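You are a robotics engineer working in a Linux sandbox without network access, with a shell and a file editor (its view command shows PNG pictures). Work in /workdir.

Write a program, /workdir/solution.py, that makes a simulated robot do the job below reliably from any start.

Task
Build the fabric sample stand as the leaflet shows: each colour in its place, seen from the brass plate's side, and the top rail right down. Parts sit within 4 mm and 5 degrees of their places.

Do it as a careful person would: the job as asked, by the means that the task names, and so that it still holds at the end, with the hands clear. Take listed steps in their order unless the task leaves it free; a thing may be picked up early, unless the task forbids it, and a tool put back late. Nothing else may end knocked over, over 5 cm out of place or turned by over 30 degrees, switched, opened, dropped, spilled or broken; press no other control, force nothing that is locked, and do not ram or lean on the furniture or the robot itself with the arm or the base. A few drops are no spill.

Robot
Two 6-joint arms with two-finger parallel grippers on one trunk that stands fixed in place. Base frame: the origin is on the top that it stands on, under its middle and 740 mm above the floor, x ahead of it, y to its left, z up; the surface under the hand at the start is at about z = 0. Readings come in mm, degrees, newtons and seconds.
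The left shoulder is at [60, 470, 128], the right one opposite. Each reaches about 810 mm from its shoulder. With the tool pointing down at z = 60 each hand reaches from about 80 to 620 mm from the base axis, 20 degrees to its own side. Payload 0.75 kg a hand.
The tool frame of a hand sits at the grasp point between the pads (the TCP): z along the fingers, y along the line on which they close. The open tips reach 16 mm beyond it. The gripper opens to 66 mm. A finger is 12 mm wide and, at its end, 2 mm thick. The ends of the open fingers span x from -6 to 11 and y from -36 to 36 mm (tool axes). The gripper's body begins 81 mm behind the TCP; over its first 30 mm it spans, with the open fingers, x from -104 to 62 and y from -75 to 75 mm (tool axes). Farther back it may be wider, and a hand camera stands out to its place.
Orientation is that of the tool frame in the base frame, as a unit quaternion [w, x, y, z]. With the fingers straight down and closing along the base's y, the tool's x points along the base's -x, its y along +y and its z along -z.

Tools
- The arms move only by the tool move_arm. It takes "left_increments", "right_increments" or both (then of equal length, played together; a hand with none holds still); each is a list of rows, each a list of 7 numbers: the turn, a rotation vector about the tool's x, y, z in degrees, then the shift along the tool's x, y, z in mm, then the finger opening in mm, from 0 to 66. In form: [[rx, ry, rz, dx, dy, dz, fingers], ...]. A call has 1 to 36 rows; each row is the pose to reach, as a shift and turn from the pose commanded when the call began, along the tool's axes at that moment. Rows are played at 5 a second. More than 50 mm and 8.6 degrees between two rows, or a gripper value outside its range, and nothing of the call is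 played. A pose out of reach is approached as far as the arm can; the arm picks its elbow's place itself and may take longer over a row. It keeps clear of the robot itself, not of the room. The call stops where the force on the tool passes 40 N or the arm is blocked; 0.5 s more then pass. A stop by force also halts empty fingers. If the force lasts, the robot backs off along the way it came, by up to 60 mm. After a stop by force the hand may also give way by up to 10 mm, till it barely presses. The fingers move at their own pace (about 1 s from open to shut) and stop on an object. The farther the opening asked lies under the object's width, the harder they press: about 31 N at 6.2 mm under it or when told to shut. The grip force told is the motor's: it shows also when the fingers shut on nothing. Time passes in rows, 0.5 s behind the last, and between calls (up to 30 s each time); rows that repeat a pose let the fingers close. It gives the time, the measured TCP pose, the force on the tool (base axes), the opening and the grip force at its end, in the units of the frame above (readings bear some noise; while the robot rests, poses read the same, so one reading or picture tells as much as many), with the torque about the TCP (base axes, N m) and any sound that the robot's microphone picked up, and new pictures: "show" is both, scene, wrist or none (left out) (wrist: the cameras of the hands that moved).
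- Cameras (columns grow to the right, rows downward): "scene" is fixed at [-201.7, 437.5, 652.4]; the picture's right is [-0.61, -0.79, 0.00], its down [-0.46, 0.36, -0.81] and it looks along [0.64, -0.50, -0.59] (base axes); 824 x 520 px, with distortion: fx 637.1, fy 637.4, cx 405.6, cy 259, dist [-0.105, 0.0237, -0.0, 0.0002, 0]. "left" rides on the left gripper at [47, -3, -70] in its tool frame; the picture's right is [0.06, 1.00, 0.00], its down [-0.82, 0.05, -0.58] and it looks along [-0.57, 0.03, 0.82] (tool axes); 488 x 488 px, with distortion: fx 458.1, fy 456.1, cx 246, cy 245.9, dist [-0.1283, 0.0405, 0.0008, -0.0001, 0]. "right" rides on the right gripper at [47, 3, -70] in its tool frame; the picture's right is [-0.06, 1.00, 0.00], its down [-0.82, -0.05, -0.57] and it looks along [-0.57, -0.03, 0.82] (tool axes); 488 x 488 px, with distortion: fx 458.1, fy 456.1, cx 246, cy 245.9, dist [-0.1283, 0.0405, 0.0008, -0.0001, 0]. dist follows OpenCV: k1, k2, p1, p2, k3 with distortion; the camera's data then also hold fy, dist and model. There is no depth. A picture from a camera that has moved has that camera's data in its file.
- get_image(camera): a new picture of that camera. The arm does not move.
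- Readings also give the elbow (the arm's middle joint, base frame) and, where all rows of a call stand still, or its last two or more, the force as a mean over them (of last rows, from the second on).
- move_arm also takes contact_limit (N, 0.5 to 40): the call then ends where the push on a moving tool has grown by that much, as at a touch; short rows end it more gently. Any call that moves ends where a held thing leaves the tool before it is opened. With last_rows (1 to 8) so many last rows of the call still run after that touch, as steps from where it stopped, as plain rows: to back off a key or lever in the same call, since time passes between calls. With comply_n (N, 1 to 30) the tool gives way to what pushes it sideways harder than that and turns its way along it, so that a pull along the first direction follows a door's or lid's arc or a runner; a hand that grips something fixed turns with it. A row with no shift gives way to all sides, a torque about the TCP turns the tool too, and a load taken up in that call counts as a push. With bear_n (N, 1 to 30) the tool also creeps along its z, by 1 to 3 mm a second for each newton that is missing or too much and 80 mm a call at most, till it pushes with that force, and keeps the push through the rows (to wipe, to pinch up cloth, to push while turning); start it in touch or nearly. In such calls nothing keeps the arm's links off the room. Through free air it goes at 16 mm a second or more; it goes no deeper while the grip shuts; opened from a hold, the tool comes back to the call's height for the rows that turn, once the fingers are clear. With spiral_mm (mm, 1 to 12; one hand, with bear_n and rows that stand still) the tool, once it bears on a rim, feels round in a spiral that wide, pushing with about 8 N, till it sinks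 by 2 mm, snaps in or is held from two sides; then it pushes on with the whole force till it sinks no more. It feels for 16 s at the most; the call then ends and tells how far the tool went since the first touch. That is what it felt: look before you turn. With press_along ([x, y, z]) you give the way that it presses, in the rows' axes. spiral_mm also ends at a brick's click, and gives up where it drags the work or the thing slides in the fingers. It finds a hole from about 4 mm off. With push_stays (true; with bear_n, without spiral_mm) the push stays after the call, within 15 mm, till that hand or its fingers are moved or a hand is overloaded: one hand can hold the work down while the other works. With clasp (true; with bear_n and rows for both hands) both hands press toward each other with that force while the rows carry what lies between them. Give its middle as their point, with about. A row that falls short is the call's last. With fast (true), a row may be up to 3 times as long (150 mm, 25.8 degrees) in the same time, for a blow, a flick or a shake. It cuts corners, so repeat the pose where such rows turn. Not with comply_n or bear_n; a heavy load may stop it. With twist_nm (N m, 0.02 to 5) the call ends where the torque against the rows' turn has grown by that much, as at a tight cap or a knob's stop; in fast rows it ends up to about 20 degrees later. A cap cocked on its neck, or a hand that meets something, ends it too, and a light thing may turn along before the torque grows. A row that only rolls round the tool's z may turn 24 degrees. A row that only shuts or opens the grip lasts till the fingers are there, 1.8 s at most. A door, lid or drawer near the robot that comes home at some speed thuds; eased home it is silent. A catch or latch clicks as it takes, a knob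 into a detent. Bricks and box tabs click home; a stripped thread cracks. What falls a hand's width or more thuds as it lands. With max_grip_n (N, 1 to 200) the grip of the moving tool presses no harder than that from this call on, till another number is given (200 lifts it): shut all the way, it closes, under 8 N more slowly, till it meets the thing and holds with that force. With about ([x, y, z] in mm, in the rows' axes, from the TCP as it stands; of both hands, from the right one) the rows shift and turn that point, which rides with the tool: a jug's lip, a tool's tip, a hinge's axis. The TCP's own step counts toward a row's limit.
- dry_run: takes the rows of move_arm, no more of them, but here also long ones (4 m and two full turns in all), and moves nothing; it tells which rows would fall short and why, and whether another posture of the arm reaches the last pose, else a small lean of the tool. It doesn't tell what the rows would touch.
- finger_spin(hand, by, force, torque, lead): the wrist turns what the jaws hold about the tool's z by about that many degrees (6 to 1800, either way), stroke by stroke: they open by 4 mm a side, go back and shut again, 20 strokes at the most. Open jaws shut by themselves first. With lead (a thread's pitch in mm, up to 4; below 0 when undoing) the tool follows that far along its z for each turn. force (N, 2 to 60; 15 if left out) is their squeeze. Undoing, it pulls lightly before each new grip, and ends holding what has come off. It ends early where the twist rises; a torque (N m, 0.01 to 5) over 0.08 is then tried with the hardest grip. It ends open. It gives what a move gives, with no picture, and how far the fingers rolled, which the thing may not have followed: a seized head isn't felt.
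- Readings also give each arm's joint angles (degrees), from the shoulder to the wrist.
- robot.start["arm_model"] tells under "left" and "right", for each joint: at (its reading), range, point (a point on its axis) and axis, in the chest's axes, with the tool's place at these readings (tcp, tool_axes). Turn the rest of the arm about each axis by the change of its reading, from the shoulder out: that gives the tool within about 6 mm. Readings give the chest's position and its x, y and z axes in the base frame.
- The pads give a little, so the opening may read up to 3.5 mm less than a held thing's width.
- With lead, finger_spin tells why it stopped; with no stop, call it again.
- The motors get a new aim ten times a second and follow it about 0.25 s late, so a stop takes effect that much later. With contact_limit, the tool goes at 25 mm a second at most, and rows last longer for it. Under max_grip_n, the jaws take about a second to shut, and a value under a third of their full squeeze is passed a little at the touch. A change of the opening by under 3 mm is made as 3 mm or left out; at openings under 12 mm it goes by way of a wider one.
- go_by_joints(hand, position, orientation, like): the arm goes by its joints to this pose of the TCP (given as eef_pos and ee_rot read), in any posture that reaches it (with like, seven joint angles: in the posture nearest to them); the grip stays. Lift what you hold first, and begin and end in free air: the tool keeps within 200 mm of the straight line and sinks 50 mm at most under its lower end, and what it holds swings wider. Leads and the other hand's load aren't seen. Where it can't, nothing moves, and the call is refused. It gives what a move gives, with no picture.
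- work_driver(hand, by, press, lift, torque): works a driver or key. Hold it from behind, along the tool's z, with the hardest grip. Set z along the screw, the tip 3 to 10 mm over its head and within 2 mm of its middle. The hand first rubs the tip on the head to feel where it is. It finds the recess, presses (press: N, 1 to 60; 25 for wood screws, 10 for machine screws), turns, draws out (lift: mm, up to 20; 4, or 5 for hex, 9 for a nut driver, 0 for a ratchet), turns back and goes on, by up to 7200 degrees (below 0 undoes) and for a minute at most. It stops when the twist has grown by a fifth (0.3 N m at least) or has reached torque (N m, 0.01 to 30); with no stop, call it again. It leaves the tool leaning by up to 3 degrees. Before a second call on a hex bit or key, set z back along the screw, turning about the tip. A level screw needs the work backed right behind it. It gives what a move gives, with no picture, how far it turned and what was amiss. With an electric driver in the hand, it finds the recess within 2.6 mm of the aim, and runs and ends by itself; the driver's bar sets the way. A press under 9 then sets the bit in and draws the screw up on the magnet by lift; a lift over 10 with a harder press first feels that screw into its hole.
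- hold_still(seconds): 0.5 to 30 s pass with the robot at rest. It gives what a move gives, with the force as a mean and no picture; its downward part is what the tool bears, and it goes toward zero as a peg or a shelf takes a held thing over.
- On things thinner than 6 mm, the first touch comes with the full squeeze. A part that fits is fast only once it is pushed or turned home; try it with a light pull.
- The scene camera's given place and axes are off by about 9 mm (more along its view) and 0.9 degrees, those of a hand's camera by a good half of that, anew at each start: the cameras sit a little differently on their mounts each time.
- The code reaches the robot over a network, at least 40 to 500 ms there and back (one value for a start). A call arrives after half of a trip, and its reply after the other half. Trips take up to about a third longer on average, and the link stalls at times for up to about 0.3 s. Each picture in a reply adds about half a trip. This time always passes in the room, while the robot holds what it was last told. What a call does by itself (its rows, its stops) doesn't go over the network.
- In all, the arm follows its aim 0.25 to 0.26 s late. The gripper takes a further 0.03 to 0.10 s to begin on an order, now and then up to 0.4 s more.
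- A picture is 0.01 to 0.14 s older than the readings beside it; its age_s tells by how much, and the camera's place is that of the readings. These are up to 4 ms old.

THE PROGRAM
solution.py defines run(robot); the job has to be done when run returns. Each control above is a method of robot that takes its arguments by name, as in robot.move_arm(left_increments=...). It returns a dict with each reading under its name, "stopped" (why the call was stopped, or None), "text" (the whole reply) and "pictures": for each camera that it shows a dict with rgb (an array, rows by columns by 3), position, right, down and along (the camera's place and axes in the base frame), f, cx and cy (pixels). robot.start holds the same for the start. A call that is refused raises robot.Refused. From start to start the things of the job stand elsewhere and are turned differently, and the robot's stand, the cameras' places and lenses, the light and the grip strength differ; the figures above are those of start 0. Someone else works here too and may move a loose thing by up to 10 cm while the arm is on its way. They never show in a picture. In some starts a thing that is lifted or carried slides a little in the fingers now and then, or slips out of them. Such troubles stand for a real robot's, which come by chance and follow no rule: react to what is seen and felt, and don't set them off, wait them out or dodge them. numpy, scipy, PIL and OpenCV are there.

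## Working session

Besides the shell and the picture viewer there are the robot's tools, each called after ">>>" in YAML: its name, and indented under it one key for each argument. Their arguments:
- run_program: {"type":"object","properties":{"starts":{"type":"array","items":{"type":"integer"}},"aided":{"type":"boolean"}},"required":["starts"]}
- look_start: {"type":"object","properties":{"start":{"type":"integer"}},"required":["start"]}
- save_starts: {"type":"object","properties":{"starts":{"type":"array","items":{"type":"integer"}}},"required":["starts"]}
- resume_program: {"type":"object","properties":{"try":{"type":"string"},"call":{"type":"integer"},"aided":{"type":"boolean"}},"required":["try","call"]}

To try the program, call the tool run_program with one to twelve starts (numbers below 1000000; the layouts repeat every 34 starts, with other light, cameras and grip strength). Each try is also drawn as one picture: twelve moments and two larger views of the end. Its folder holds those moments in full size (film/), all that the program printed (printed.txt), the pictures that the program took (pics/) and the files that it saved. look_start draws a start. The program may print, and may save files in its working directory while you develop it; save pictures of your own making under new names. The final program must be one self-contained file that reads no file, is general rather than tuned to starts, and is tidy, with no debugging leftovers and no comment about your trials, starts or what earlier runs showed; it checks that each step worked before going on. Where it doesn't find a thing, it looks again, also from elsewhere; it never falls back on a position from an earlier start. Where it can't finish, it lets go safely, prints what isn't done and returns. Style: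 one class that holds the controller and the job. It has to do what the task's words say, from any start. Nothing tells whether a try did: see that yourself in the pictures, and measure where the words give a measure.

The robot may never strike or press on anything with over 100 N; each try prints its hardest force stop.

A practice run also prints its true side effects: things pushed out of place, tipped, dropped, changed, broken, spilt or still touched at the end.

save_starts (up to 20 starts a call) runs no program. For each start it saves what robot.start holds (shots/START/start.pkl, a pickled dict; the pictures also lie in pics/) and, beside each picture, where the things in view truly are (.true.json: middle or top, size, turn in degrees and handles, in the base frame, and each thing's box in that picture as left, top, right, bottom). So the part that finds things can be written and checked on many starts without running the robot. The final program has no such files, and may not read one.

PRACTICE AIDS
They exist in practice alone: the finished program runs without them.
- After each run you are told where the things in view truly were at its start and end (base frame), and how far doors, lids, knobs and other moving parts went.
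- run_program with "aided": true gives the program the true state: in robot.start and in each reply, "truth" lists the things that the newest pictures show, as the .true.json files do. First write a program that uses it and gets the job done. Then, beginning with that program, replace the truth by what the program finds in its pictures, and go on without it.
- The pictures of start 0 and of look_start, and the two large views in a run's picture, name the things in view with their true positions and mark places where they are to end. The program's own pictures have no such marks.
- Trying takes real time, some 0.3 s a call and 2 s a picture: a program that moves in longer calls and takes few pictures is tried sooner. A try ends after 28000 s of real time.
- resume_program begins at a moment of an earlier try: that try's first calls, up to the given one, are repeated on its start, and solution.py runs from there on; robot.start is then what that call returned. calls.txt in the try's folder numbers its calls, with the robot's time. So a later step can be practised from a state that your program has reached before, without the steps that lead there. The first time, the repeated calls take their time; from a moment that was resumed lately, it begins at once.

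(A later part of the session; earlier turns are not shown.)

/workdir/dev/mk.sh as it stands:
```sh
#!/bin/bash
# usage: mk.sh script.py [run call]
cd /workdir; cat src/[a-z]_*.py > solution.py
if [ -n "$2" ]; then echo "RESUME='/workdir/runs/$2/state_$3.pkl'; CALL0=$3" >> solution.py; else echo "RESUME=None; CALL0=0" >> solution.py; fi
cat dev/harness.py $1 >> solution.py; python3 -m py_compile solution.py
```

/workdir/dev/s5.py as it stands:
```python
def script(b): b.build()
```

>>> run_program:
  starts: [112,132,133,114,131,103,105,107,109,117,120,124]

```text
start 112: the program ran to its end; ended at 1451 s after 633 calls; force stops 0; side effects: none; picture: runs/036_start112/film.png
truly, at the start (base frame, mm): grooved post middle [553.0, 253.0, 81.0], turned -108.0 degrees; grooved post middle [538.0, 207.0, 81.0], turned -108.0 degrees; grooved post middle [523.0, 161.0, 81.0], turned -108.0 degrees; grooved post middle [508.0, 116.0, 81.0], turned -108.0 degrees; grooved post middle [493.0, 70.0, 81.0], turned -108.0 degrees; fabric tile middle [200.0, -365.0, 34.0], turned -95.0 degrees; fabric tile middle [292.0, 160.0, 34.0], turned -87.0 degrees; fabric tile middle [196.0, 155.0, 34.0], turned -87.0 degrees; fabric tile middle [296.0, -373.0, 34.0], turned -95.0 degrees; fabric tile middle [340.0, 162.0, 34.0], turned -87.0 degrees; fabric tile middle [248.0, -369.0, 34.0], turned -95.0 degrees; fabric tile middle [152.0, -360.0, 34.0], turned -95.0 degrees; fabric tile middle [244.0, 157.0, 34.0], turned -87.0 degrees; top rail middle [433.0, -305.0, 10.0], turned -88.0 degrees; model drawer middle [390.0, 463.0, 10.0], turned -90.0 degrees; model window middle [467.0, 575.0, 76.0], turned -90.0 degrees
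truly, at the end (base frame, mm): grooved post middle [335.0, -236.0, 85.0], turned -90.0 degrees; grooved post middle [335.0, -168.0, 85.0], turned -90.0 degrees; grooved post middle [335.0, -100.0, 85.0], turned -90.0 degrees; grooved post middle [335.0, -32.0, 85.0], turned -90.0 degrees; grooved post middle [335.0, 36.0, 85.0], turned -90.0 degrees; fabric tile middle [335.0, 2.0, 62.0], turned 90.0 degrees; fabric tile middle [335.0, -66.0, 62.0], turned -90.0 degrees; fabric tile middle [335.0, -134.0, 62.0], turned -89.0 degrees; fabric tile middle [335.0, -202.0, 62.0], turned -90.0 degrees; fabric tile middle [335.0, 3.0, 119.0], turned -90.0 degrees; fabric tile middle [336.0, -65.0, 119.0], turned -90.0 degrees; fabric tile middle [335.0, -134.0, 119.0], turned -89.0 degrees; fabric tile middle [335.0, -202.0, 119.0], turned -91.0 degrees; top rail middle [335.0, -98.0, 159.0], turned -90.0 degrees; tile holder middle [224.0, -367.0, 10.0], turned -95.0 degrees; model drawer middle [390.0, 463.0, 10.0], turned -90.0 degrees
The stand is built.

start 132: the program ran to its end; ended at 1552 s after 673 calls; force stops 0; side effects: none; picture: runs/036_start132/film.png
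truly, at the start (base frame, mm): grooved post middle [505.0, 320.0, 81.0], turned -82.0 degrees; grooved post middle [511.0, 273.0, 81.0], turned -82.0 degrees; grooved post middle [518.0, 225.0, 81.0], turned -82.0 degrees; grooved post middle [525.0, 178.0, 81.0], turned -82.0 degrees; grooved post middle [532.0, 130.0, 81.0], turned -82.0 degrees; fabric tile middle [217.0, -365.0, 34.0], turned -79.0 degrees; fabric tile middle [225.0, 230.0, 34.0], turned -126.0 degrees; fabric tile middle [147.0, 286.0, 34.0], turned -126.0 degrees; fabric tile middle [311.0, -347.0, 34.0], turned -79.0 degrees; fabric tile middle [263.0, 201.0, 34.0], turned -126.0 degrees; fabric tile middle [264.0, -356.0, 34.0], turned -79.0 degrees; fabric tile middle [170.0, -374.0, 34.0], turned -79.0 degrees; fabric tile middle [186.0, 258.0, 34.0], turned -126.0 degrees; top rail middle [443.0, -309.0, 10.0], turned -96.0 degrees; tile holder middle [240.0, -361.0, 10.0], turned -79.0 degrees; model vase middle [313.0, 522.0, 19.0], turned -90.0 degrees
truly, at the end (base frame, mm): grooved post middle [335.0, -186.0, 85.0], turned -90.0 degrees; grooved post middle [335.0, -118.0, 85.0], turned -90.0 degrees; grooved post middle [335.0, -50.0, 85.0], turned -90.0 degrees; grooved post middle [335.0, 18.0, 85.0], turned -90.0 degrees; grooved post middle [335.0, 86.0, 85.0], turned -90.0 degrees; fabric tile middle [335.0, 52.0, 62.0], turned -90.0 degrees; fabric tile middle [335.0, -16.0, 62.0], turned -90.0 degrees; fabric tile middle [335.0, -83.0, 62.0], turned -90.0 degrees; fabric tile middle [335.0, -151.0, 62.0], turned -90.0 degrees; fabric tile middle [335.0, 53.0, 119.0], turned -90.0 degrees; fabric tile middle [335.0, -15.0, 119.0], turned -90.0 degrees; fabric tile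 middle [335.0, -83.0, 119.0], turned 90.0 degrees; fabric tile middle [335.0, -151.0, 119.0], turned -90.0 degrees; top rail middle [335.0, -49.0, 159.0], turned -90.0 degrees; tile holder middle [238.0, -359.0, 10.0], turned -80.0 degrees; model vase middle [313.0, 522.0, 19.0], turned -90.0 degrees
The stand is built.

start 133: the program ran to its end; ended at 1576 s after 642 calls; force stops 0; side effects: none; picture: runs/036_start133/film.png
truly, at the start (base frame, mm): grooved post middle [483.0, 338.0, 81.0], turned -71.0 degrees; grooved post middle [499.0, 293.0, 81.0], turned -71.0 degrees; grooved post middle [515.0, 248.0, 81.0], turned -71.0 degrees; grooved post middle [530.0, 202.0, 81.0], turned -71.0 degrees; grooved post middle [546.0, 157.0, 81.0], turned -71.0 degrees; fabric tile middle [207.0, -350.0, 34.0], turned -86.0 degrees; fabric tile middle [298.0, 232.0, 34.0], turned -104.0 degrees; fabric tile middle [205.0, 255.0, 34.0], turned -104.0 degrees; fabric tile middle [303.0, -343.0, 34.0], turned -86.0 degrees; fabric tile middle [345.0, 221.0, 34.0], turned -104.0 degrees; fabric tile middle [255.0, -347.0, 34.0], turned -86.0 degrees; fabric tile middle [159.0, -354.0, 34.0], turned -86.0 degrees; fabric tile middle [251.0, 244.0, 34.0], turned -104.0 degrees; top rail middle [464.0, -138.0, 10.0], turned -83.0 degrees; tile holder middle [231.0, -348.0, 10.0], turned -86.0 degrees; model vase middle [313.0, 522.0, 19.0], turned -90.0 degrees
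truly, at the end (base frame, mm): grooved post middle [335.0, -186.0, 85.0], turned -90.0 degrees; grooved post middle [335.0, -118.0, 85.0], turned -90.0 degrees; grooved post middle [335.0, -50.0, 85.0], turned -90.0 degrees; grooved post middle [335.0, 18.0, 85.0], turned -90.0 degrees; grooved post middle [335.0, 86.0, 85.0], turned -90.0 degrees; fabric tile middle [335.0, 52.0, 62.0], turned -90.0 degrees; fabric tile middle [335.0, -15.0, 62.0], turned -90.0 degrees; fabric tile middle [335.0, -84.0, 62.0], turned -90.0 degrees; fabric tile middle [335.0, -152.0, 62.0], turned -90.0 degrees; fabric tile middle [335.0, 53.0, 119.0], turned -90.0 degrees; fabric tile middle [335.0, -15.0, 119.0], turned -90.0 degrees; fabric tile middle [336.0, -83.0, 119.0], turned -90.0 degrees; fabric tile middle [335.0, -152.0, 119.0], turned -90.0 degrees; top rail middle [335.0, -48.0, 159.0], turned -90.0 degrees; tile holder middle [232.0, -348.0, 10.0], turned -86.0 degrees; model vase middle [313.0, 522.0, 19.0], turned -90.0 degrees
The stand is built.

start 114: the program ran to its end; ended at 1622 s after 632 calls; force stops 0; side effects: none; picture: runs/036_start114/film.png
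truly, at the start (base frame, mm): grooved post middle [509.0, 314.0, 81.0], turned -90.0 degrees; grooved post middle [509.0, 266.0, 81.0], turned -90.0 degrees; grooved post middle [510.0, 218.0, 81.0], turned -90.0 degrees; grooved post middle [510.0, 170.0, 81.0], turned -90.0 degrees; grooved post middle [510.0, 122.0, 81.0], turned -90.0 degrees; fabric tile middle [213.0, -347.0, 34.0], turned -95.0 degrees; fabric tile middle [300.0, 248.0, 34.0], turned -100.0 degrees; fabric tile middle [205.0, 265.0, 34.0], turned -100.0 degrees; fabric tile middle [308.0, -355.0, 34.0], turned -95.0 degrees; fabric tile middle [347.0, 239.0, 34.0], turned -100.0 degrees; fabric tile middle [260.0, -351.0, 34.0], turned -95.0 degrees; fabric tile middle [165.0, -342.0, 34.0], turned -95.0 degrees; fabric tile middle [252.0, 256.0, 34.0], turned -100.0 degrees; top rail middle [451.0, -236.0, 10.0], turned -100.0 degrees; tile holder middle [237.0, -349.0, 10.0], turned -95.0 degrees; tile holder middle [276.0, 252.0, 10.0], turned -100.0 degrees
truly, at the end (base frame, mm): grooved post middle [335.0, -186.0, 85.0], turned -90.0 degrees; grooved post middle [335.0, -118.0, 85.0], turned -90.0 degrees; grooved post middle [335.0, -50.0, 85.0], turned -90.0 degrees; grooved post middle [335.0, 18.0, 85.0], turned -90.0 degrees; grooved post middle [335.0, 86.0, 85.0], turned -90.0 degrees; fabric tile middle [335.0, 52.0, 62.0], turned -90.0 degrees; fabric tile middle [336.0, -16.0, 62.0], turned -90.0 degrees; fabric tile middle [335.0, -84.0, 62.0], turned -90.0 degrees; fabric tile middle [335.0, -152.0, 62.0], turned -90.0 degrees; fabric tile middle [335.0, 53.0, 119.0], turned -90.0 degrees; fabric tile middle [335.0, -15.0, 119.0], turned -90.0 degrees; fabric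 tile middle [335.0, -84.0, 119.0], turned -90.0 degrees; fabric tile middle [335.0, -151.0, 119.0], turned -90.0 degrees; top rail middle [335.0, -49.0, 159.0], turned -90.0 degrees; tile holder middle [236.0, -349.0, 10.0], turned -95.0 degrees; tile holder middle [276.0, 252.0, 10.0], turned -100.0 degrees
The stand is built.

start 131: the program ran to its end; ended at 1549 s after 562 calls; force stops 0; side effects: none; picture: runs/036_start131/film.png
truly, at the start (base frame, mm): grooved post middle [460.0, 381.0, 81.0], turned -99.0 degrees; grooved post middle [453.0, 334.0, 81.0], turned -99.0 degrees; grooved post middle [445.0, 286.0, 81.0], turned -99.0 degrees; grooved post middle [438.0, 239.0, 81.0], turned -99.0 degrees; grooved post middle [430.0, 191.0, 81.0], turned -99.0 degrees; fabric tile middle [255.0, -265.0, 34.0], turned -76.0 degrees; fabric tile middle [283.0, 248.0, 34.0], turned -96.0 degrees; fabric tile middle [188.0, 258.0, 34.0], turned -96.0 degrees; fabric tile middle [348.0, -242.0, 34.0], turned -76.0 degrees; fabric tile middle [331.0, 243.0, 34.0], turned -96.0 degrees; fabric tile middle [302.0, -253.0, 34.0], turned -76.0 degrees; fabric tile middle [208.0, -276.0, 34.0], turned -76.0 degrees; fabric tile middle [236.0, 253.0, 34.0], turned -96.0 degrees; top rail middle [425.0, -239.0, 10.0], turned -87.0 degrees; post holder middle [445.0, 286.0, 14.0], turned -99.0 degrees; tile holder middle [278.0, -259.0, 10.0], turned -76.0 degrees
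truly, at the end (base frame, mm): grooved post middle [285.0, -136.0, 85.0], turned -90.0 degrees; grooved post middle [285.0, -68.0, 85.0], turned -90.0 degrees; grooved post middle [285.0, 0.0, 85.0], turned -90.0 degrees; grooved post middle [285.0, 68.0, 85.0], turned -90.0 degrees; grooved post middle [285.0, 136.0, 85.0], turned -90.0 degrees; fabric tile middle [285.0, 102.0, 62.0], turned -90.0 degrees; fabric tile middle [285.0, 34.0, 62.0], turned -90.0 degrees; fabric tile middle [285.0, -34.0, 62.0], turned -90.0 degrees; fabric tile middle [285.0, -102.0, 62.0], turned -90.0 degrees; fabric tile middle [285.0, 103.0, 119.0], turned -90.0 degrees; fabric tile middle [285.0, 35.0, 119.0], turned -90.0 degrees; fabric tile middle [285.0, -34.0, 119.0], turned -90.0 degrees; fabric tile middle [285.0, -102.0, 119.0], turned -89.0 degrees; top rail middle [286.0, 1.0, 159.0], turned -90.0 degrees; tile holder middle [275.0, -260.0, 10.0], turned -76.0 degrees; tile holder middle [260.0, 251.0, 10.0], turned -96.0 degrees
The stand is built.

start 103: the program ran to its end; ended at 1905 s after 936 calls; force stops 0; side effects: none; picture: runs/036_start103/film.png
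truly, at the start (base frame, mm): grooved post middle [578.0, 267.0, 81.0], turned -112.0 degrees; grooved post middle [559.0, 222.0, 81.0], turned -112.0 degrees; grooved post middle [541.0, 178.0, 81.0], turned -112.0 degrees; grooved post middle [523.0, 134.0, 81.0], turned -112.0 degrees; grooved post middle [505.0, 89.0, 81.0], turned -112.0 degrees; fabric tile middle [211.0, -354.0, 34.0], turned -100.0 degrees; fabric tile middle [276.0, 145.0, 34.0], turned -88.0 degrees; fabric tile middle [180.0, 142.0, 34.0], turned -88.0 degrees; fabric tile middle [305.0, -370.0, 34.0], turned -100.0 degrees; fabric tile middle [324.0, 146.0, 34.0], turned -88.0 degrees; fabric tile middle [258.0, -362.0, 34.0], turned -100.0 degrees; fabric tile middle [163.0, -346.0, 34.0], turned -100.0 degrees; fabric tile middle [228.0, 144.0, 34.0], turned -88.0 degrees; top rail middle [451.0, -226.0, 10.0], turned -87.0 degrees; sample stand base middle [335.0, -100.0, 17.0], turned -90.0 degrees; tile holder middle [252.0, 144.0, 10.0], turned -88.0 degrees
truly, at the end (base frame, mm): grooved post middle [335.0, -236.0, 85.0], turned -90.0 degrees; grooved post middle [335.0, -168.0, 85.0], turned -90.0 degrees; grooved post middle [335.0, -100.0, 85.0], turned -90.0 degrees; grooved post middle [335.0, -32.0, 85.0], turned -90.0 degrees; grooved post middle [335.0, 36.0, 85.0], turned -90.0 degrees; fabric tile middle [335.0, 2.0, 62.0], turned -90.0 degrees; fabric tile middle [335.0, -66.0, 62.0], turned -90.0 degrees; fabric tile middle [335.0, -134.0, 62.0], turned -90.0 degrees; fabric tile middle [335.0, -202.0, 62.0], turned -90.0 degrees; fabric tile middle [335.0, 3.0, 119.0], turned -89.0 degrees; fabric tile middle [336.0, -66.0, 119.0], turned -89.0 degrees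; fabric tile middle [336.0, -134.0, 119.0], turned -90.0 degrees; fabric tile middle [336.0, -201.0, 119.0], turned -90.0 degrees; top rail middle [335.0, -100.0, 159.0], turned -90.0 degrees; tile holder middle [234.0, -358.0, 10.0], turned -100.0 degrees; model window middle [467.0, 575.0, 76.0], turned -90.0 degrees
The stand is built.

start 105: the program ran to its end; ended at 1570 s after 574 calls; force stops 0; side effects: none; picture: runs/036_start105/film.png
truly, at the start (base frame, mm): grooved post middle [477.0, 391.0, 81.0], turned -96.0 degrees; grooved post middle [472.0, 344.0, 81.0], turned -96.0 degrees; grooved post middle [468.0, 296.0, 81.0], turned -96.0 degrees; grooved post middle [463.0, 248.0, 81.0], turned -96.0 degrees; grooved post middle [458.0, 200.0, 81.0], turned -96.0 degrees; fabric tile middle [259.0, -265.0, 34.0], turned -123.0 degrees; fabric tile middle [284.0, 239.0, 34.0], turned -95.0 degrees; fabric tile middle [188.0, 248.0, 34.0], turned -95.0 degrees; fabric tile middle [340.0, -317.0, 34.0], turned -123.0 degrees; fabric tile middle [332.0, 235.0, 34.0], turned -95.0 degrees; fabric tile middle [299.0, -291.0, 34.0], turned -123.0 degrees; fabric tile middle [219.0, -239.0, 34.0], turned -123.0 degrees; fabric tile middle [236.0, 243.0, 34.0], turned -95.0 degrees; top rail middle [424.0, -185.0, 10.0], turned -93.0 degrees; tile holder middle [279.0, -278.0, 10.0], turned -123.0 degrees; tile holder middle [260.0, 241.0, 10.0], turned -95.0 degrees
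truly, at the end (base frame, mm): grooved post middle [285.0, -136.0, 85.0], turned -90.0 degrees; grooved post middle [285.0, -68.0, 85.0], turned -91.0 degrees; grooved post middle [285.0, 0.0, 85.0], turned -90.0 degrees; grooved post middle [285.0, 68.0, 85.0], turned -90.0 degrees; grooved post middle [285.0, 136.0, 85.0], turned -90.0 degrees; fabric tile middle [285.0, 103.0, 62.0], turned -90.0 degrees; fabric tile middle [285.0, 34.0, 62.0], turned -90.0 degrees; fabric tile middle [285.0, -34.0, 62.0], turned -90.0 degrees; fabric tile middle [285.0, -102.0, 62.0], turned -91.0 degrees; fabric tile middle [285.0, 103.0, 119.0], turned -90.0 degrees; fabric tile middle [285.0, 35.0, 119.0], turned -90.0 degrees; fabric tile middle [286.0, -33.0, 119.0], turned -90.0 degrees; fabric tile middle [285.0, -102.0, 119.0], turned -90.0 degrees; top rail middle [286.0, 2.0, 159.0], turned -90.0 degrees; tile holder middle [277.0, -276.0, 10.0], turned -122.0 degrees; tile holder middle [260.0, 241.0, 10.0], turned -95.0 degrees
The stand is built.

start 107: the program ran to its end; ended at 1500 s after 665 calls; force stops 0; side effects: none; picture: runs/036_start107/film.png
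truly, at the start (base frame, mm): grooved post middle [475.0, 321.0, 81.0], turned -85.0 degrees; grooved post middle [479.0, 274.0, 81.0], turned -85.0 degrees; grooved post middle [483.0, 226.0, 81.0], turned -85.0 degrees; grooved post middle [487.0, 178.0, 81.0], turned -85.0 degrees; grooved post middle [491.0, 130.0, 81.0], turned -85.0 degrees; fabric tile middle [233.0, -319.0, 34.0], turned -114.0 degrees; fabric tile middle [255.0, 218.0, 34.0], turned -116.0 degrees; fabric tile middle [169.0, 260.0, 34.0], turned -116.0 degrees; fabric tile middle [320.0, -358.0, 34.0], turned -114.0 degrees; fabric tile middle [298.0, 197.0, 34.0], turned -116.0 degrees; fabric tile middle [277.0, -338.0, 34.0], turned -114.0 degrees; fabric tile middle [189.0, -299.0, 34.0], turned -114.0 degrees; fabric tile middle [212.0, 239.0, 34.0], turned -116.0 degrees; top rail middle [478.0, -161.0, 10.0], turned -90.0 degrees; model vase middle [313.0, 522.0, 19.0], turned -90.0 degrees; model drawer middle [390.0, 513.0, 10.0], turned -90.0 degrees
truly, at the end (base frame, mm): grooved post middle [335.0, -186.0, 85.0], turned -90.0 degrees; grooved post middle [335.0, -118.0, 85.0], turned -90.0 degrees; grooved post middle [335.0, -50.0, 85.0], turned -90.0 degrees; grooved post middle [335.0, 18.0, 85.0], turned -90.0 degrees; grooved post middle [335.0, 86.0, 85.0], turned -90.0 degrees; fabric tile middle [335.0, 52.0, 62.0], turned -90.0 degrees; fabric tile middle [335.0, -15.0, 62.0], turned -90.0 degrees; fabric tile middle [335.0, -83.0, 62.0], turned -90.0 degrees; fabric tile middle [335.0, -152.0, 62.0], turned -91.0 degrees; fabric tile middle [336.0, 52.0, 119.0], turned -90.0 degrees; fabric tile middle [335.0, -15.0, 119.0], turned -90.0 degrees; fabric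 tile middle [336.0, -83.0, 119.0], turned -90.0 degrees; fabric tile middle [336.0, -151.0, 119.0], turned -90.0 degrees; top rail middle [336.0, -49.0, 159.0], turned -90.0 degrees; tile holder middle [255.0, -329.0, 10.0], turned -114.0 degrees; tile holder middle [234.0, 229.0, 10.0], turned -116.0 degrees
The stand is built.

start 109: the program ran to its end; ended at 1443 s after 599 calls; force stops 0; side effects: none; picture: runs/036_start109/film.png
truly, at the start (base frame, mm): grooved post middle [480.0, 360.0, 81.0], turned -84.0 degrees; grooved post middle [485.0, 312.0, 81.0], turned -84.0 degrees; grooved post middle [489.0, 265.0, 81.0], turned -84.0 degrees; grooved post middle [494.0, 217.0, 81.0], turned -84.0 degrees; grooved post middle [499.0, 169.0, 81.0], turned -84.0 degrees; fabric tile middle [262.0, -359.0, 34.0], turned -89.0 degrees; fabric tile middle [288.0, 186.0, 34.0], turned -88.0 degrees; fabric tile middle [192.0, 183.0, 34.0], turned -88.0 degrees; fabric tile middle [358.0, -357.0, 34.0], turned -89.0 degrees; fabric tile middle [336.0, 188.0, 34.0], turned -88.0 degrees; fabric tile middle [310.0, -358.0, 34.0], turned -89.0 degrees; fabric tile middle [214.0, -359.0, 34.0], turned -89.0 degrees; fabric tile middle [240.0, 185.0, 34.0], turned -88.0 degrees; top rail middle [460.0, -322.0, 10.0], turned -87.0 degrees; model vase middle [313.0, 522.0, 19.0], turned -90.0 degrees; model drawer middle [390.0, 513.0, 10.0], turned -90.0 degrees
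truly, at the end (base frame, mm): grooved post middle [335.0, -186.0, 85.0], turned -90.0 degrees; grooved post middle [335.0, -118.0, 85.0], turned -90.0 degrees; grooved post middle [335.0, -50.0, 85.0], turned -90.0 degrees; grooved post middle [335.0, 18.0, 85.0], turned -90.0 degrees; grooved post middle [335.0, 86.0, 85.0], turned -90.0 degrees; fabric tile middle [335.0, 52.0, 62.0], turned -89.0 degrees; fabric tile middle [335.0, -16.0, 62.0], turned -90.0 degrees; fabric tile middle [335.0, -84.0, 62.0], turned -89.0 degrees; fabric tile middle [335.0, -152.0, 62.0], turned -90.0 degrees; fabric tile middle [335.0, 53.0, 119.0], turned -90.0 degrees; fabric tile middle [335.0, -16.0, 119.0], turned -90.0 degrees; fabric tile middle [335.0, -83.0, 119.0], turned -90.0 degrees; fabric tile middle [336.0, -151.0, 119.0], turned -90.0 degrees; top rail middle [336.0, -49.0, 159.0], turned -90.0 degrees; tile holder middle [285.0, -358.0, 10.0], turned -89.0 degrees; tile holder middle [264.0, 186.0, 10.0], turned -88.0 degrees
The stand is built.

start 117: the program ran to its end; ended at 1488 s after 630 calls; force stops 0; side effects: none; picture: runs/036_start117/film.png
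truly, at the start (base frame, mm): grooved post middle [480.0, 343.0, 81.0], turned -75.0 degrees; grooved post middle [492.0, 296.0, 81.0], turned -75.0 degrees; grooved post middle [504.0, 250.0, 81.0], turned -75.0 degrees; grooved post middle [516.0, 203.0, 81.0], turned -75.0 degrees; grooved post middle [528.0, 157.0, 81.0], turned -75.0 degrees; fabric tile middle [229.0, -333.0, 34.0], turned -106.0 degrees; fabric tile middle [287.0, 244.0, 34.0], turned -107.0 degrees; fabric tile middle [195.0, 271.0, 34.0], turned -107.0 degrees; fabric tile middle [322.0, -359.0, 34.0], turned -106.0 degrees; fabric tile middle [333.0, 230.0, 34.0], turned -107.0 degrees; fabric tile middle [276.0, -346.0, 34.0], turned -106.0 degrees; fabric tile middle [183.0, -320.0, 34.0], turned -106.0 degrees; fabric tile middle [241.0, 258.0, 34.0], turned -107.0 degrees; top rail middle [445.0, -143.0, 10.0], turned -100.0 degrees; tile holder middle [252.0, -340.0, 10.0], turned -106.0 degrees; model vase middle [313.0, 522.0, 19.0], turned -90.0 degrees
truly, at the end (base frame, mm): grooved post middle [335.0, -186.0, 85.0], turned -90.0 degrees; grooved post middle [335.0, -118.0, 85.0], turned -90.0 degrees; grooved post middle [335.0, -50.0, 85.0], turned -90.0 degrees; grooved post middle [335.0, 18.0, 85.0], turned -90.0 degrees; grooved post middle [335.0, 86.0, 85.0], turned -91.0 degrees; fabric tile middle [334.0, 53.0, 62.0], turned -90.0 degrees; fabric tile middle [335.0, -16.0, 62.0], turned -90.0 degrees; fabric tile middle [335.0, -84.0, 62.0], turned -89.0 degrees; fabric tile middle [335.0, -152.0, 62.0], turned -89.0 degrees; fabric tile middle [334.0, 52.0, 119.0], turned -90.0 degrees; fabric tile middle [335.0, -15.0, 119.0], turned -90.0 degrees; fabric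 tile middle [335.0, -83.0, 119.0], turned -89.0 degrees; fabric tile middle [336.0, -152.0, 119.0], turned -90.0 degrees; top rail middle [335.0, -49.0, 159.0], turned -90.0 degrees; tile holder middle [251.0, -339.0, 10.0], turned -106.0 degrees; tile holder middle [264.0, 251.0, 10.0], turned -107.0 degrees
The stand is built.

start 120: the program ran to its end; ended at 1394 s after 623 calls; force stops 0; side effects: none; picture: runs/036_start120/film.png
truly, at the start (base frame, mm): grooved post middle [471.0, 331.0, 81.0], turned -89.0 degrees; grooved post middle [473.0, 283.0, 81.0], turned -89.0 degrees; grooved post middle [474.0, 235.0, 81.0], turned -89.0 degrees; grooved post middle [475.0, 187.0, 81.0], turned -89.0 degrees; grooved post middle [476.0, 139.0, 81.0], turned -89.0 degrees; fabric tile middle [275.0, -366.0, 34.0], turned -83.0 degrees; fabric tile middle [260.0, 209.0, 34.0], turned -79.0 degrees; fabric tile middle [166.0, 190.0, 34.0], turned -79.0 degrees; fabric tile middle [370.0, -355.0, 34.0], turned -83.0 degrees; fabric tile middle [307.0, 219.0, 34.0], turned -79.0 degrees; fabric tile middle [323.0, -360.0, 34.0], turned -83.0 degrees; fabric tile middle [227.0, -371.0, 34.0], turned -83.0 degrees; fabric tile middle [213.0, 200.0, 34.0], turned -79.0 degrees; top rail middle [462.0, -194.0, 10.0], turned -79.0 degrees; tile holder middle [299.0, -363.0, 10.0], turned -83.0 degrees; model vase middle [313.0, 522.0, 19.0], turned -90.0 degrees
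truly, at the end (base frame, mm): grooved post middle [335.0, -186.0, 85.0], turned -90.0 degrees; grooved post middle [335.0, -118.0, 85.0], turned -90.0 degrees; grooved post middle [335.0, -50.0, 85.0], turned -90.0 degrees; grooved post middle [335.0, 18.0, 85.0], turned -90.0 degrees; grooved post middle [335.0, 86.0, 85.0], turned -90.0 degrees; fabric tile middle [335.0, 52.0, 62.0], turned -90.0 degrees; fabric tile middle [335.0, -16.0, 62.0], turned -90.0 degrees; fabric tile middle [335.0, -84.0, 62.0], turned -90.0 degrees; fabric tile middle [335.0, -152.0, 62.0], turned -90.0 degrees; fabric tile middle [335.0, 52.0, 119.0], turned -90.0 degrees; fabric tile middle [336.0, -15.0, 119.0], turned -90.0 degrees; fabric tile middle [335.0, -83.0, 119.0], turned -90.0 degrees; fabric tile middle [335.0, -152.0, 119.0], turned -89.0 degrees; top rail middle [335.0, -49.0, 159.0], turned -90.0 degrees; tile holder middle [297.0, -363.0, 10.0], turned -84.0 degrees; tile holder middle [235.0, 204.0, 10.0], turned -79.0 degrees
The stand is built.

start 124: the program ran to its end; ended at 1415 s after 644 calls; force stops 0; side effects: none; picture: runs/036_start124/film.png
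truly, at the start (base frame, mm): grooved post middle [515.0, 341.0, 81.0], turned -93.0 degrees; grooved post middle [513.0, 293.0, 81.0], turned -93.0 degrees; grooved post middle [511.0, 245.0, 81.0], turned -93.0 degrees; grooved post middle [509.0, 197.0, 81.0], turned -93.0 degrees; grooved post middle [507.0, 149.0, 81.0], turned -93.0 degrees; fabric tile middle [180.0, -293.0, 34.0], turned -86.0 degrees; fabric tile middle [231.0, 239.0, 34.0], turned -63.0 degrees; fabric tile middle [145.0, 195.0, 34.0], turned -63.0 degrees; fabric tile middle [276.0, -286.0, 34.0], turned -86.0 degrees; fabric tile middle [273.0, 261.0, 34.0], turned -63.0 degrees; fabric tile middle [228.0, -289.0, 34.0], turned -86.0 degrees; fabric tile middle [132.0, -297.0, 34.0], turned -86.0 degrees; fabric tile middle [188.0, 217.0, 34.0], turned -63.0 degrees; top rail middle [449.0, -245.0, 10.0], turned -97.0 degrees; model vase middle [313.0, 522.0, 19.0], turned -90.0 degrees; tile holder middle [209.0, 228.0, 10.0], turned -63.0 degrees
truly, at the end (base frame, mm): grooved post middle [335.0, -186.0, 85.0], turned -90.0 degrees; grooved post middle [335.0, -118.0, 85.0], turned -90.0 degrees; grooved post middle [335.0, -50.0, 85.0], turned -90.0 degrees; grooved post middle [335.0, 18.0, 85.0], turned -90.0 degrees; grooved post middle [335.0, 86.0, 85.0], turned -90.0 degrees; fabric tile middle [335.0, 52.0, 62.0], turned -89.0 degrees; fabric tile middle [335.0, -16.0, 62.0], turned -90.0 degrees; fabric tile middle [335.0, -84.0, 62.0], turned -90.0 degrees; fabric tile middle [335.0, -152.0, 62.0], turned -90.0 degrees; fabric tile middle [336.0, 52.0, 119.0], turned -90.0 degrees; fabric tile middle [336.0, -16.0, 119.0], turned -90.0 degrees; fabric tile middle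 [334.0, -83.0, 119.0], turned -90.0 degrees; fabric tile middle [334.0, -151.0, 119.0], turned -90.0 degrees; top rail middle [335.0, -49.0, 159.0], turned -90.0 degrees; tile holder middle [204.0, -292.0, 10.0], turned -85.0 degrees; model vase middle [313.0, 522.0, 19.0], turned -90.0 degrees
The stand is built.
```

View /workdir/runs/036_start103/film.png

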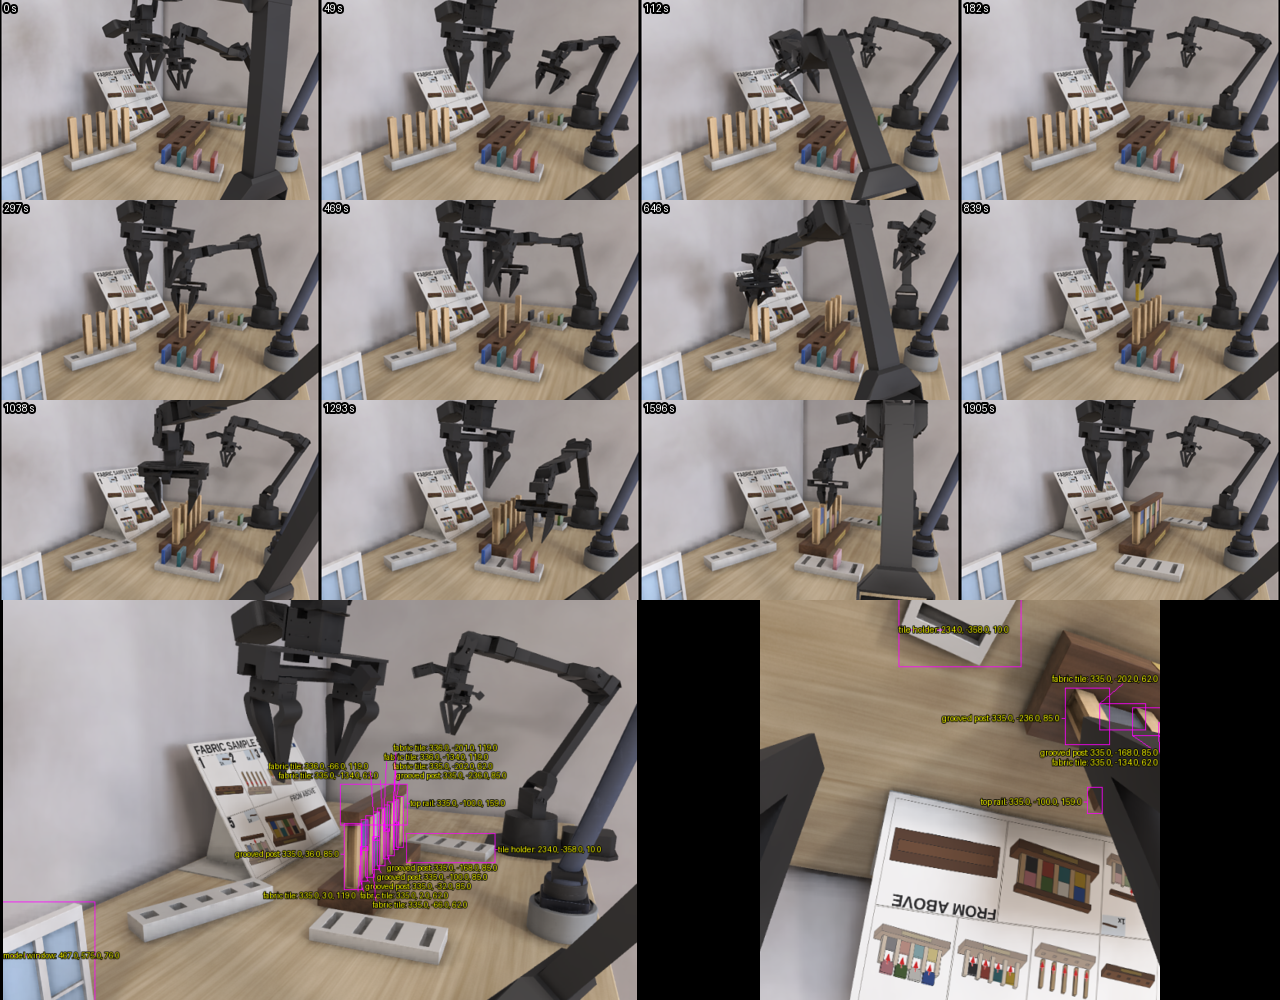

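```bash
cd /workdir; cp solution.py dev/final_036.py; ls runs/036_start103 runs/036_start103/film; for d in runs/036_*; do echo $d $(cat $d/printed.txt) $(grep -ci -E 'thud|click' $d/calls.txt); done; head -5 runs/036_start103/calls.txt | cut -c1-300
```

```text
runs/036_start103:
calls.txt
film
film.png
pics
printed.txt
solution.py

runs/036_start103/film:
00_0s.png
01_49s.png
02_112s.png
03_182s.png
04_297s.png
05_469s.png
06_646s.png
07_839s.png
08_1038s.png
09_1293s.png
10_1596s.png
11_1905s.png
runs/036_start103 The stand is built. 0
runs/036_start105 The stand is built. 0
runs/036_start107 The stand is built. 0
runs/036_start109 The stand is built. 0
runs/036_start112 The stand is built. 0
runs/036_start114 The stand is built. 0
runs/036_start117 The stand is built. 0
runs/036_start120 The stand is built. 0
runs/036_start124 The stand is built. 0
runs/036_start131 The stand is built. 0
runs/036_start132 The stand is built. 0
runs/036_start133 The stand is built. 0
1 0.9 s go_by_joints
2 8.7 s move_arm
3 9.8 s move_arm
4 10.6 s go_by_joints
5 15.0 s move_arm
```

```bash
cd /workdir; ls runs/036_start103/pics | tail -8; ls runs/036_start103/pics | wc -l; cat > dev/ends.py <<'E'
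import sys,glob,cv2,numpy as np,os
ims=[]
for d in sorted(glob.glob(f'runs/{sys.argv[1]}_*')):
    f=sorted(glob.glob(d+'/pics/*.png')+glob.glob(d+'/pics/*.jpg'),key=lambda p:int(os.path.basename(p).split('_')[0]))[-1]
    im=cv2.imread(f)[::-1,::-1].copy(); im=cv2.resize(im,(440,440)); cv2.putText(im,d.split('start')[1],(5,25),0,0.9,(0,0,255),2); ims.append(im)
while len(ims)%4: ims.append(ims[0]*0)
cv2.imwrite('dev/a.png',np.vstack([np.hstack(ims[i:i+4]) for i in range(0,len(ims),4)]))
E
python3 dev/ends.py 036
```

```text
981_left.json
981_left.png
983_left.json
983_left.png
987_left.json
987_left.png
999_left.json
999_left.png
372
```

View /workdir/dev/a.png

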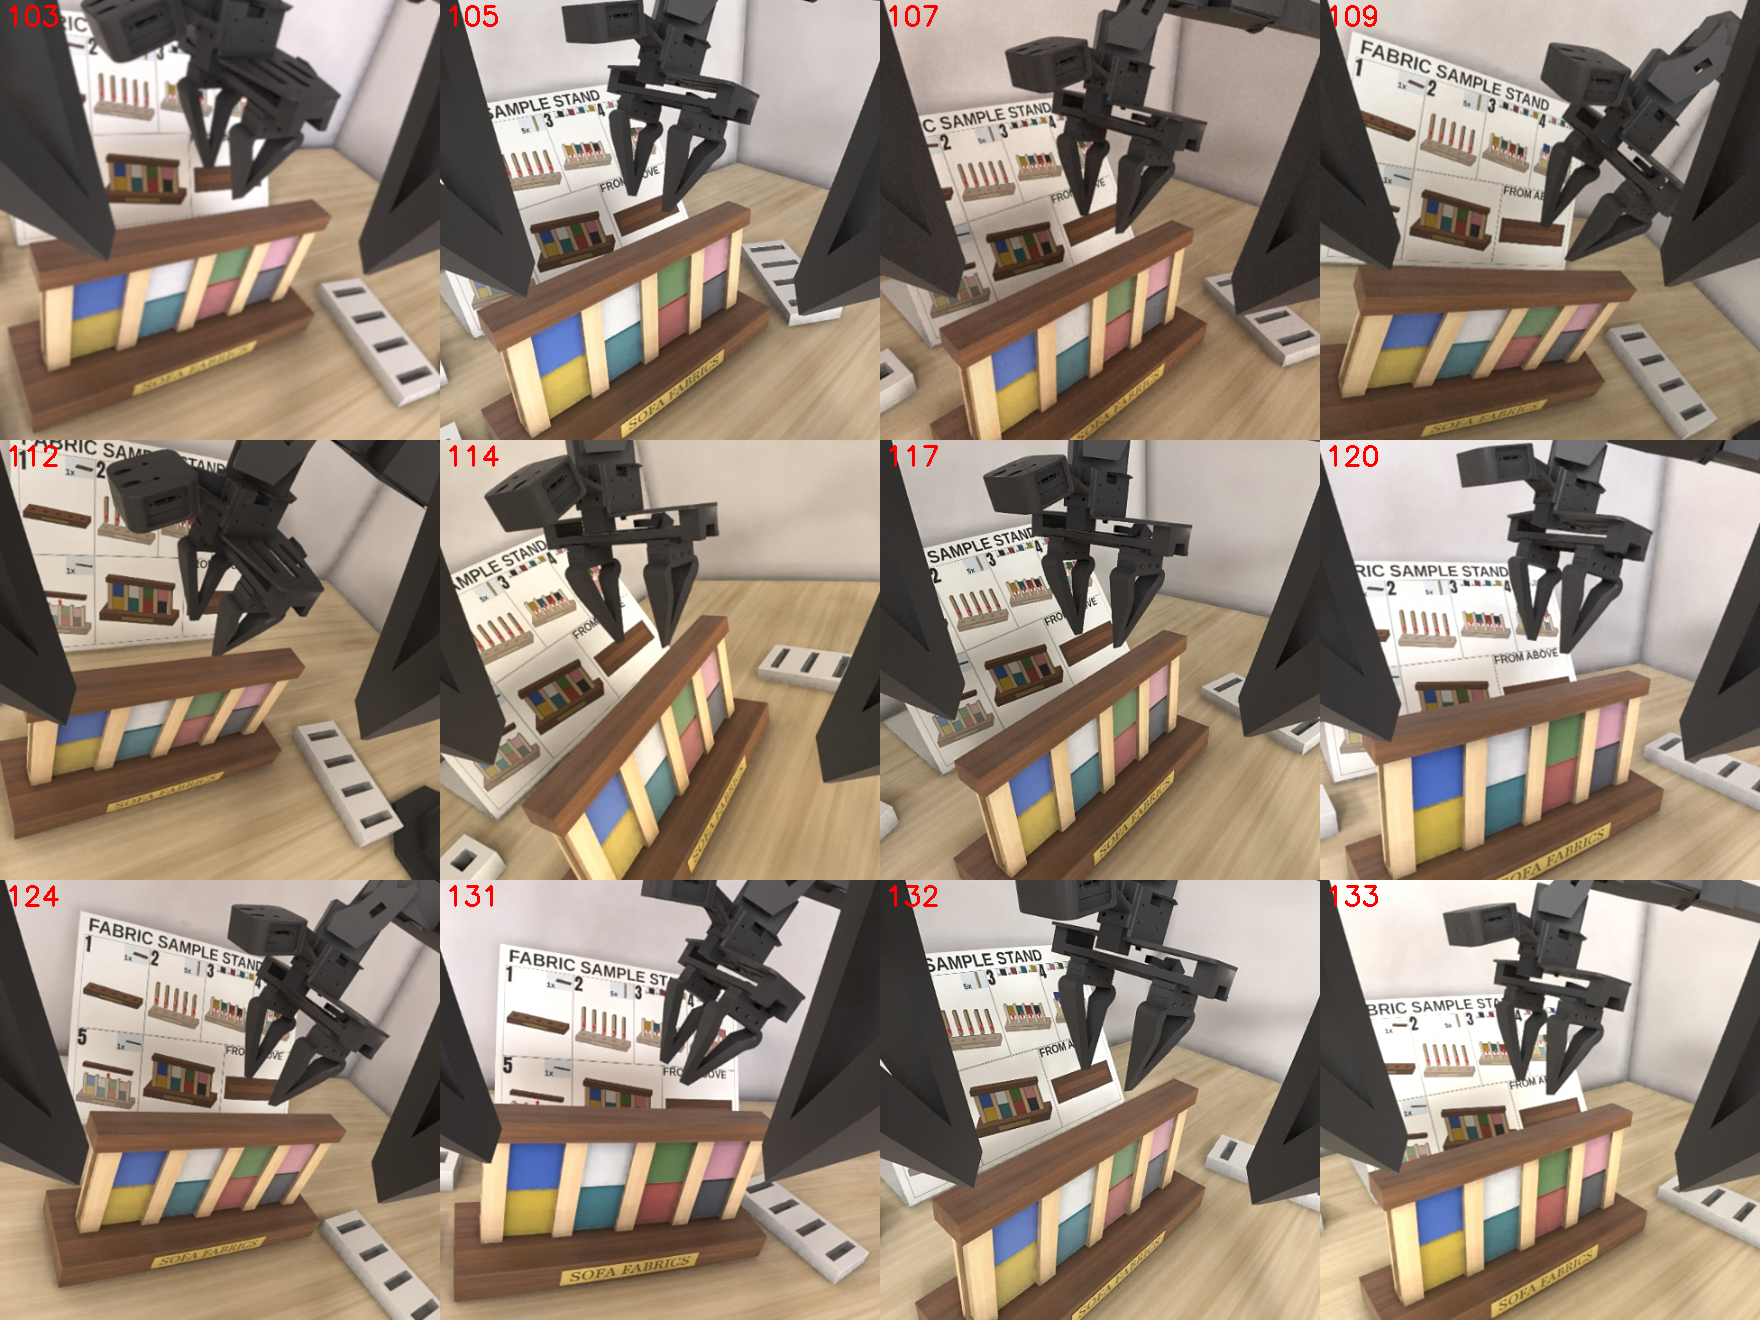

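```bash
cd /workdir; dev/mk.sh dev/s5.py; cat dev/sum.py
```

```text
import re,sys,glob
for f in sorted(glob.glob(f'runs/{sys.argv[1]}_*/out.txt')):
    L=open(f).read().split('\n'); print('==',f.split('/')[1],L[-2][:40]); out=[]
    for l in L:
        if ' PLAN ' in l and 'NO PLAN' not in l: plan=l; n=0; w=0; prev=None
        if re.search('STOP|RECOVERED|NO |Traceback|Error|(TAKE|LEAVE|INSTALL|CONFIRM|SEARCH).* False|DROP|EXAMINED|SEARCH .*(tile|post) [0-9]',l): print('   ',l[:170])
        if 'watch False' in l: w+=1
        m=re.search(r'slid \[([^\]]*)\]',l)
        if m and prev and 'trim' in prev: n+=1
        if 'LEAVE' in l:
            g=re.search(r'PLAN (.*) (left|right) lean (\d+)',plan); out.append(f"{g[1].replace('left ','L').replace('right ','R').replace('tile ','').replace('post ','p')}{g[2][0]}{g[3]}:{n}"+(f'w{w}' if w else ''))
        if 'fit' not in l and 'watch' not in l: prev=l
    print('   ',' '.join(out))
```

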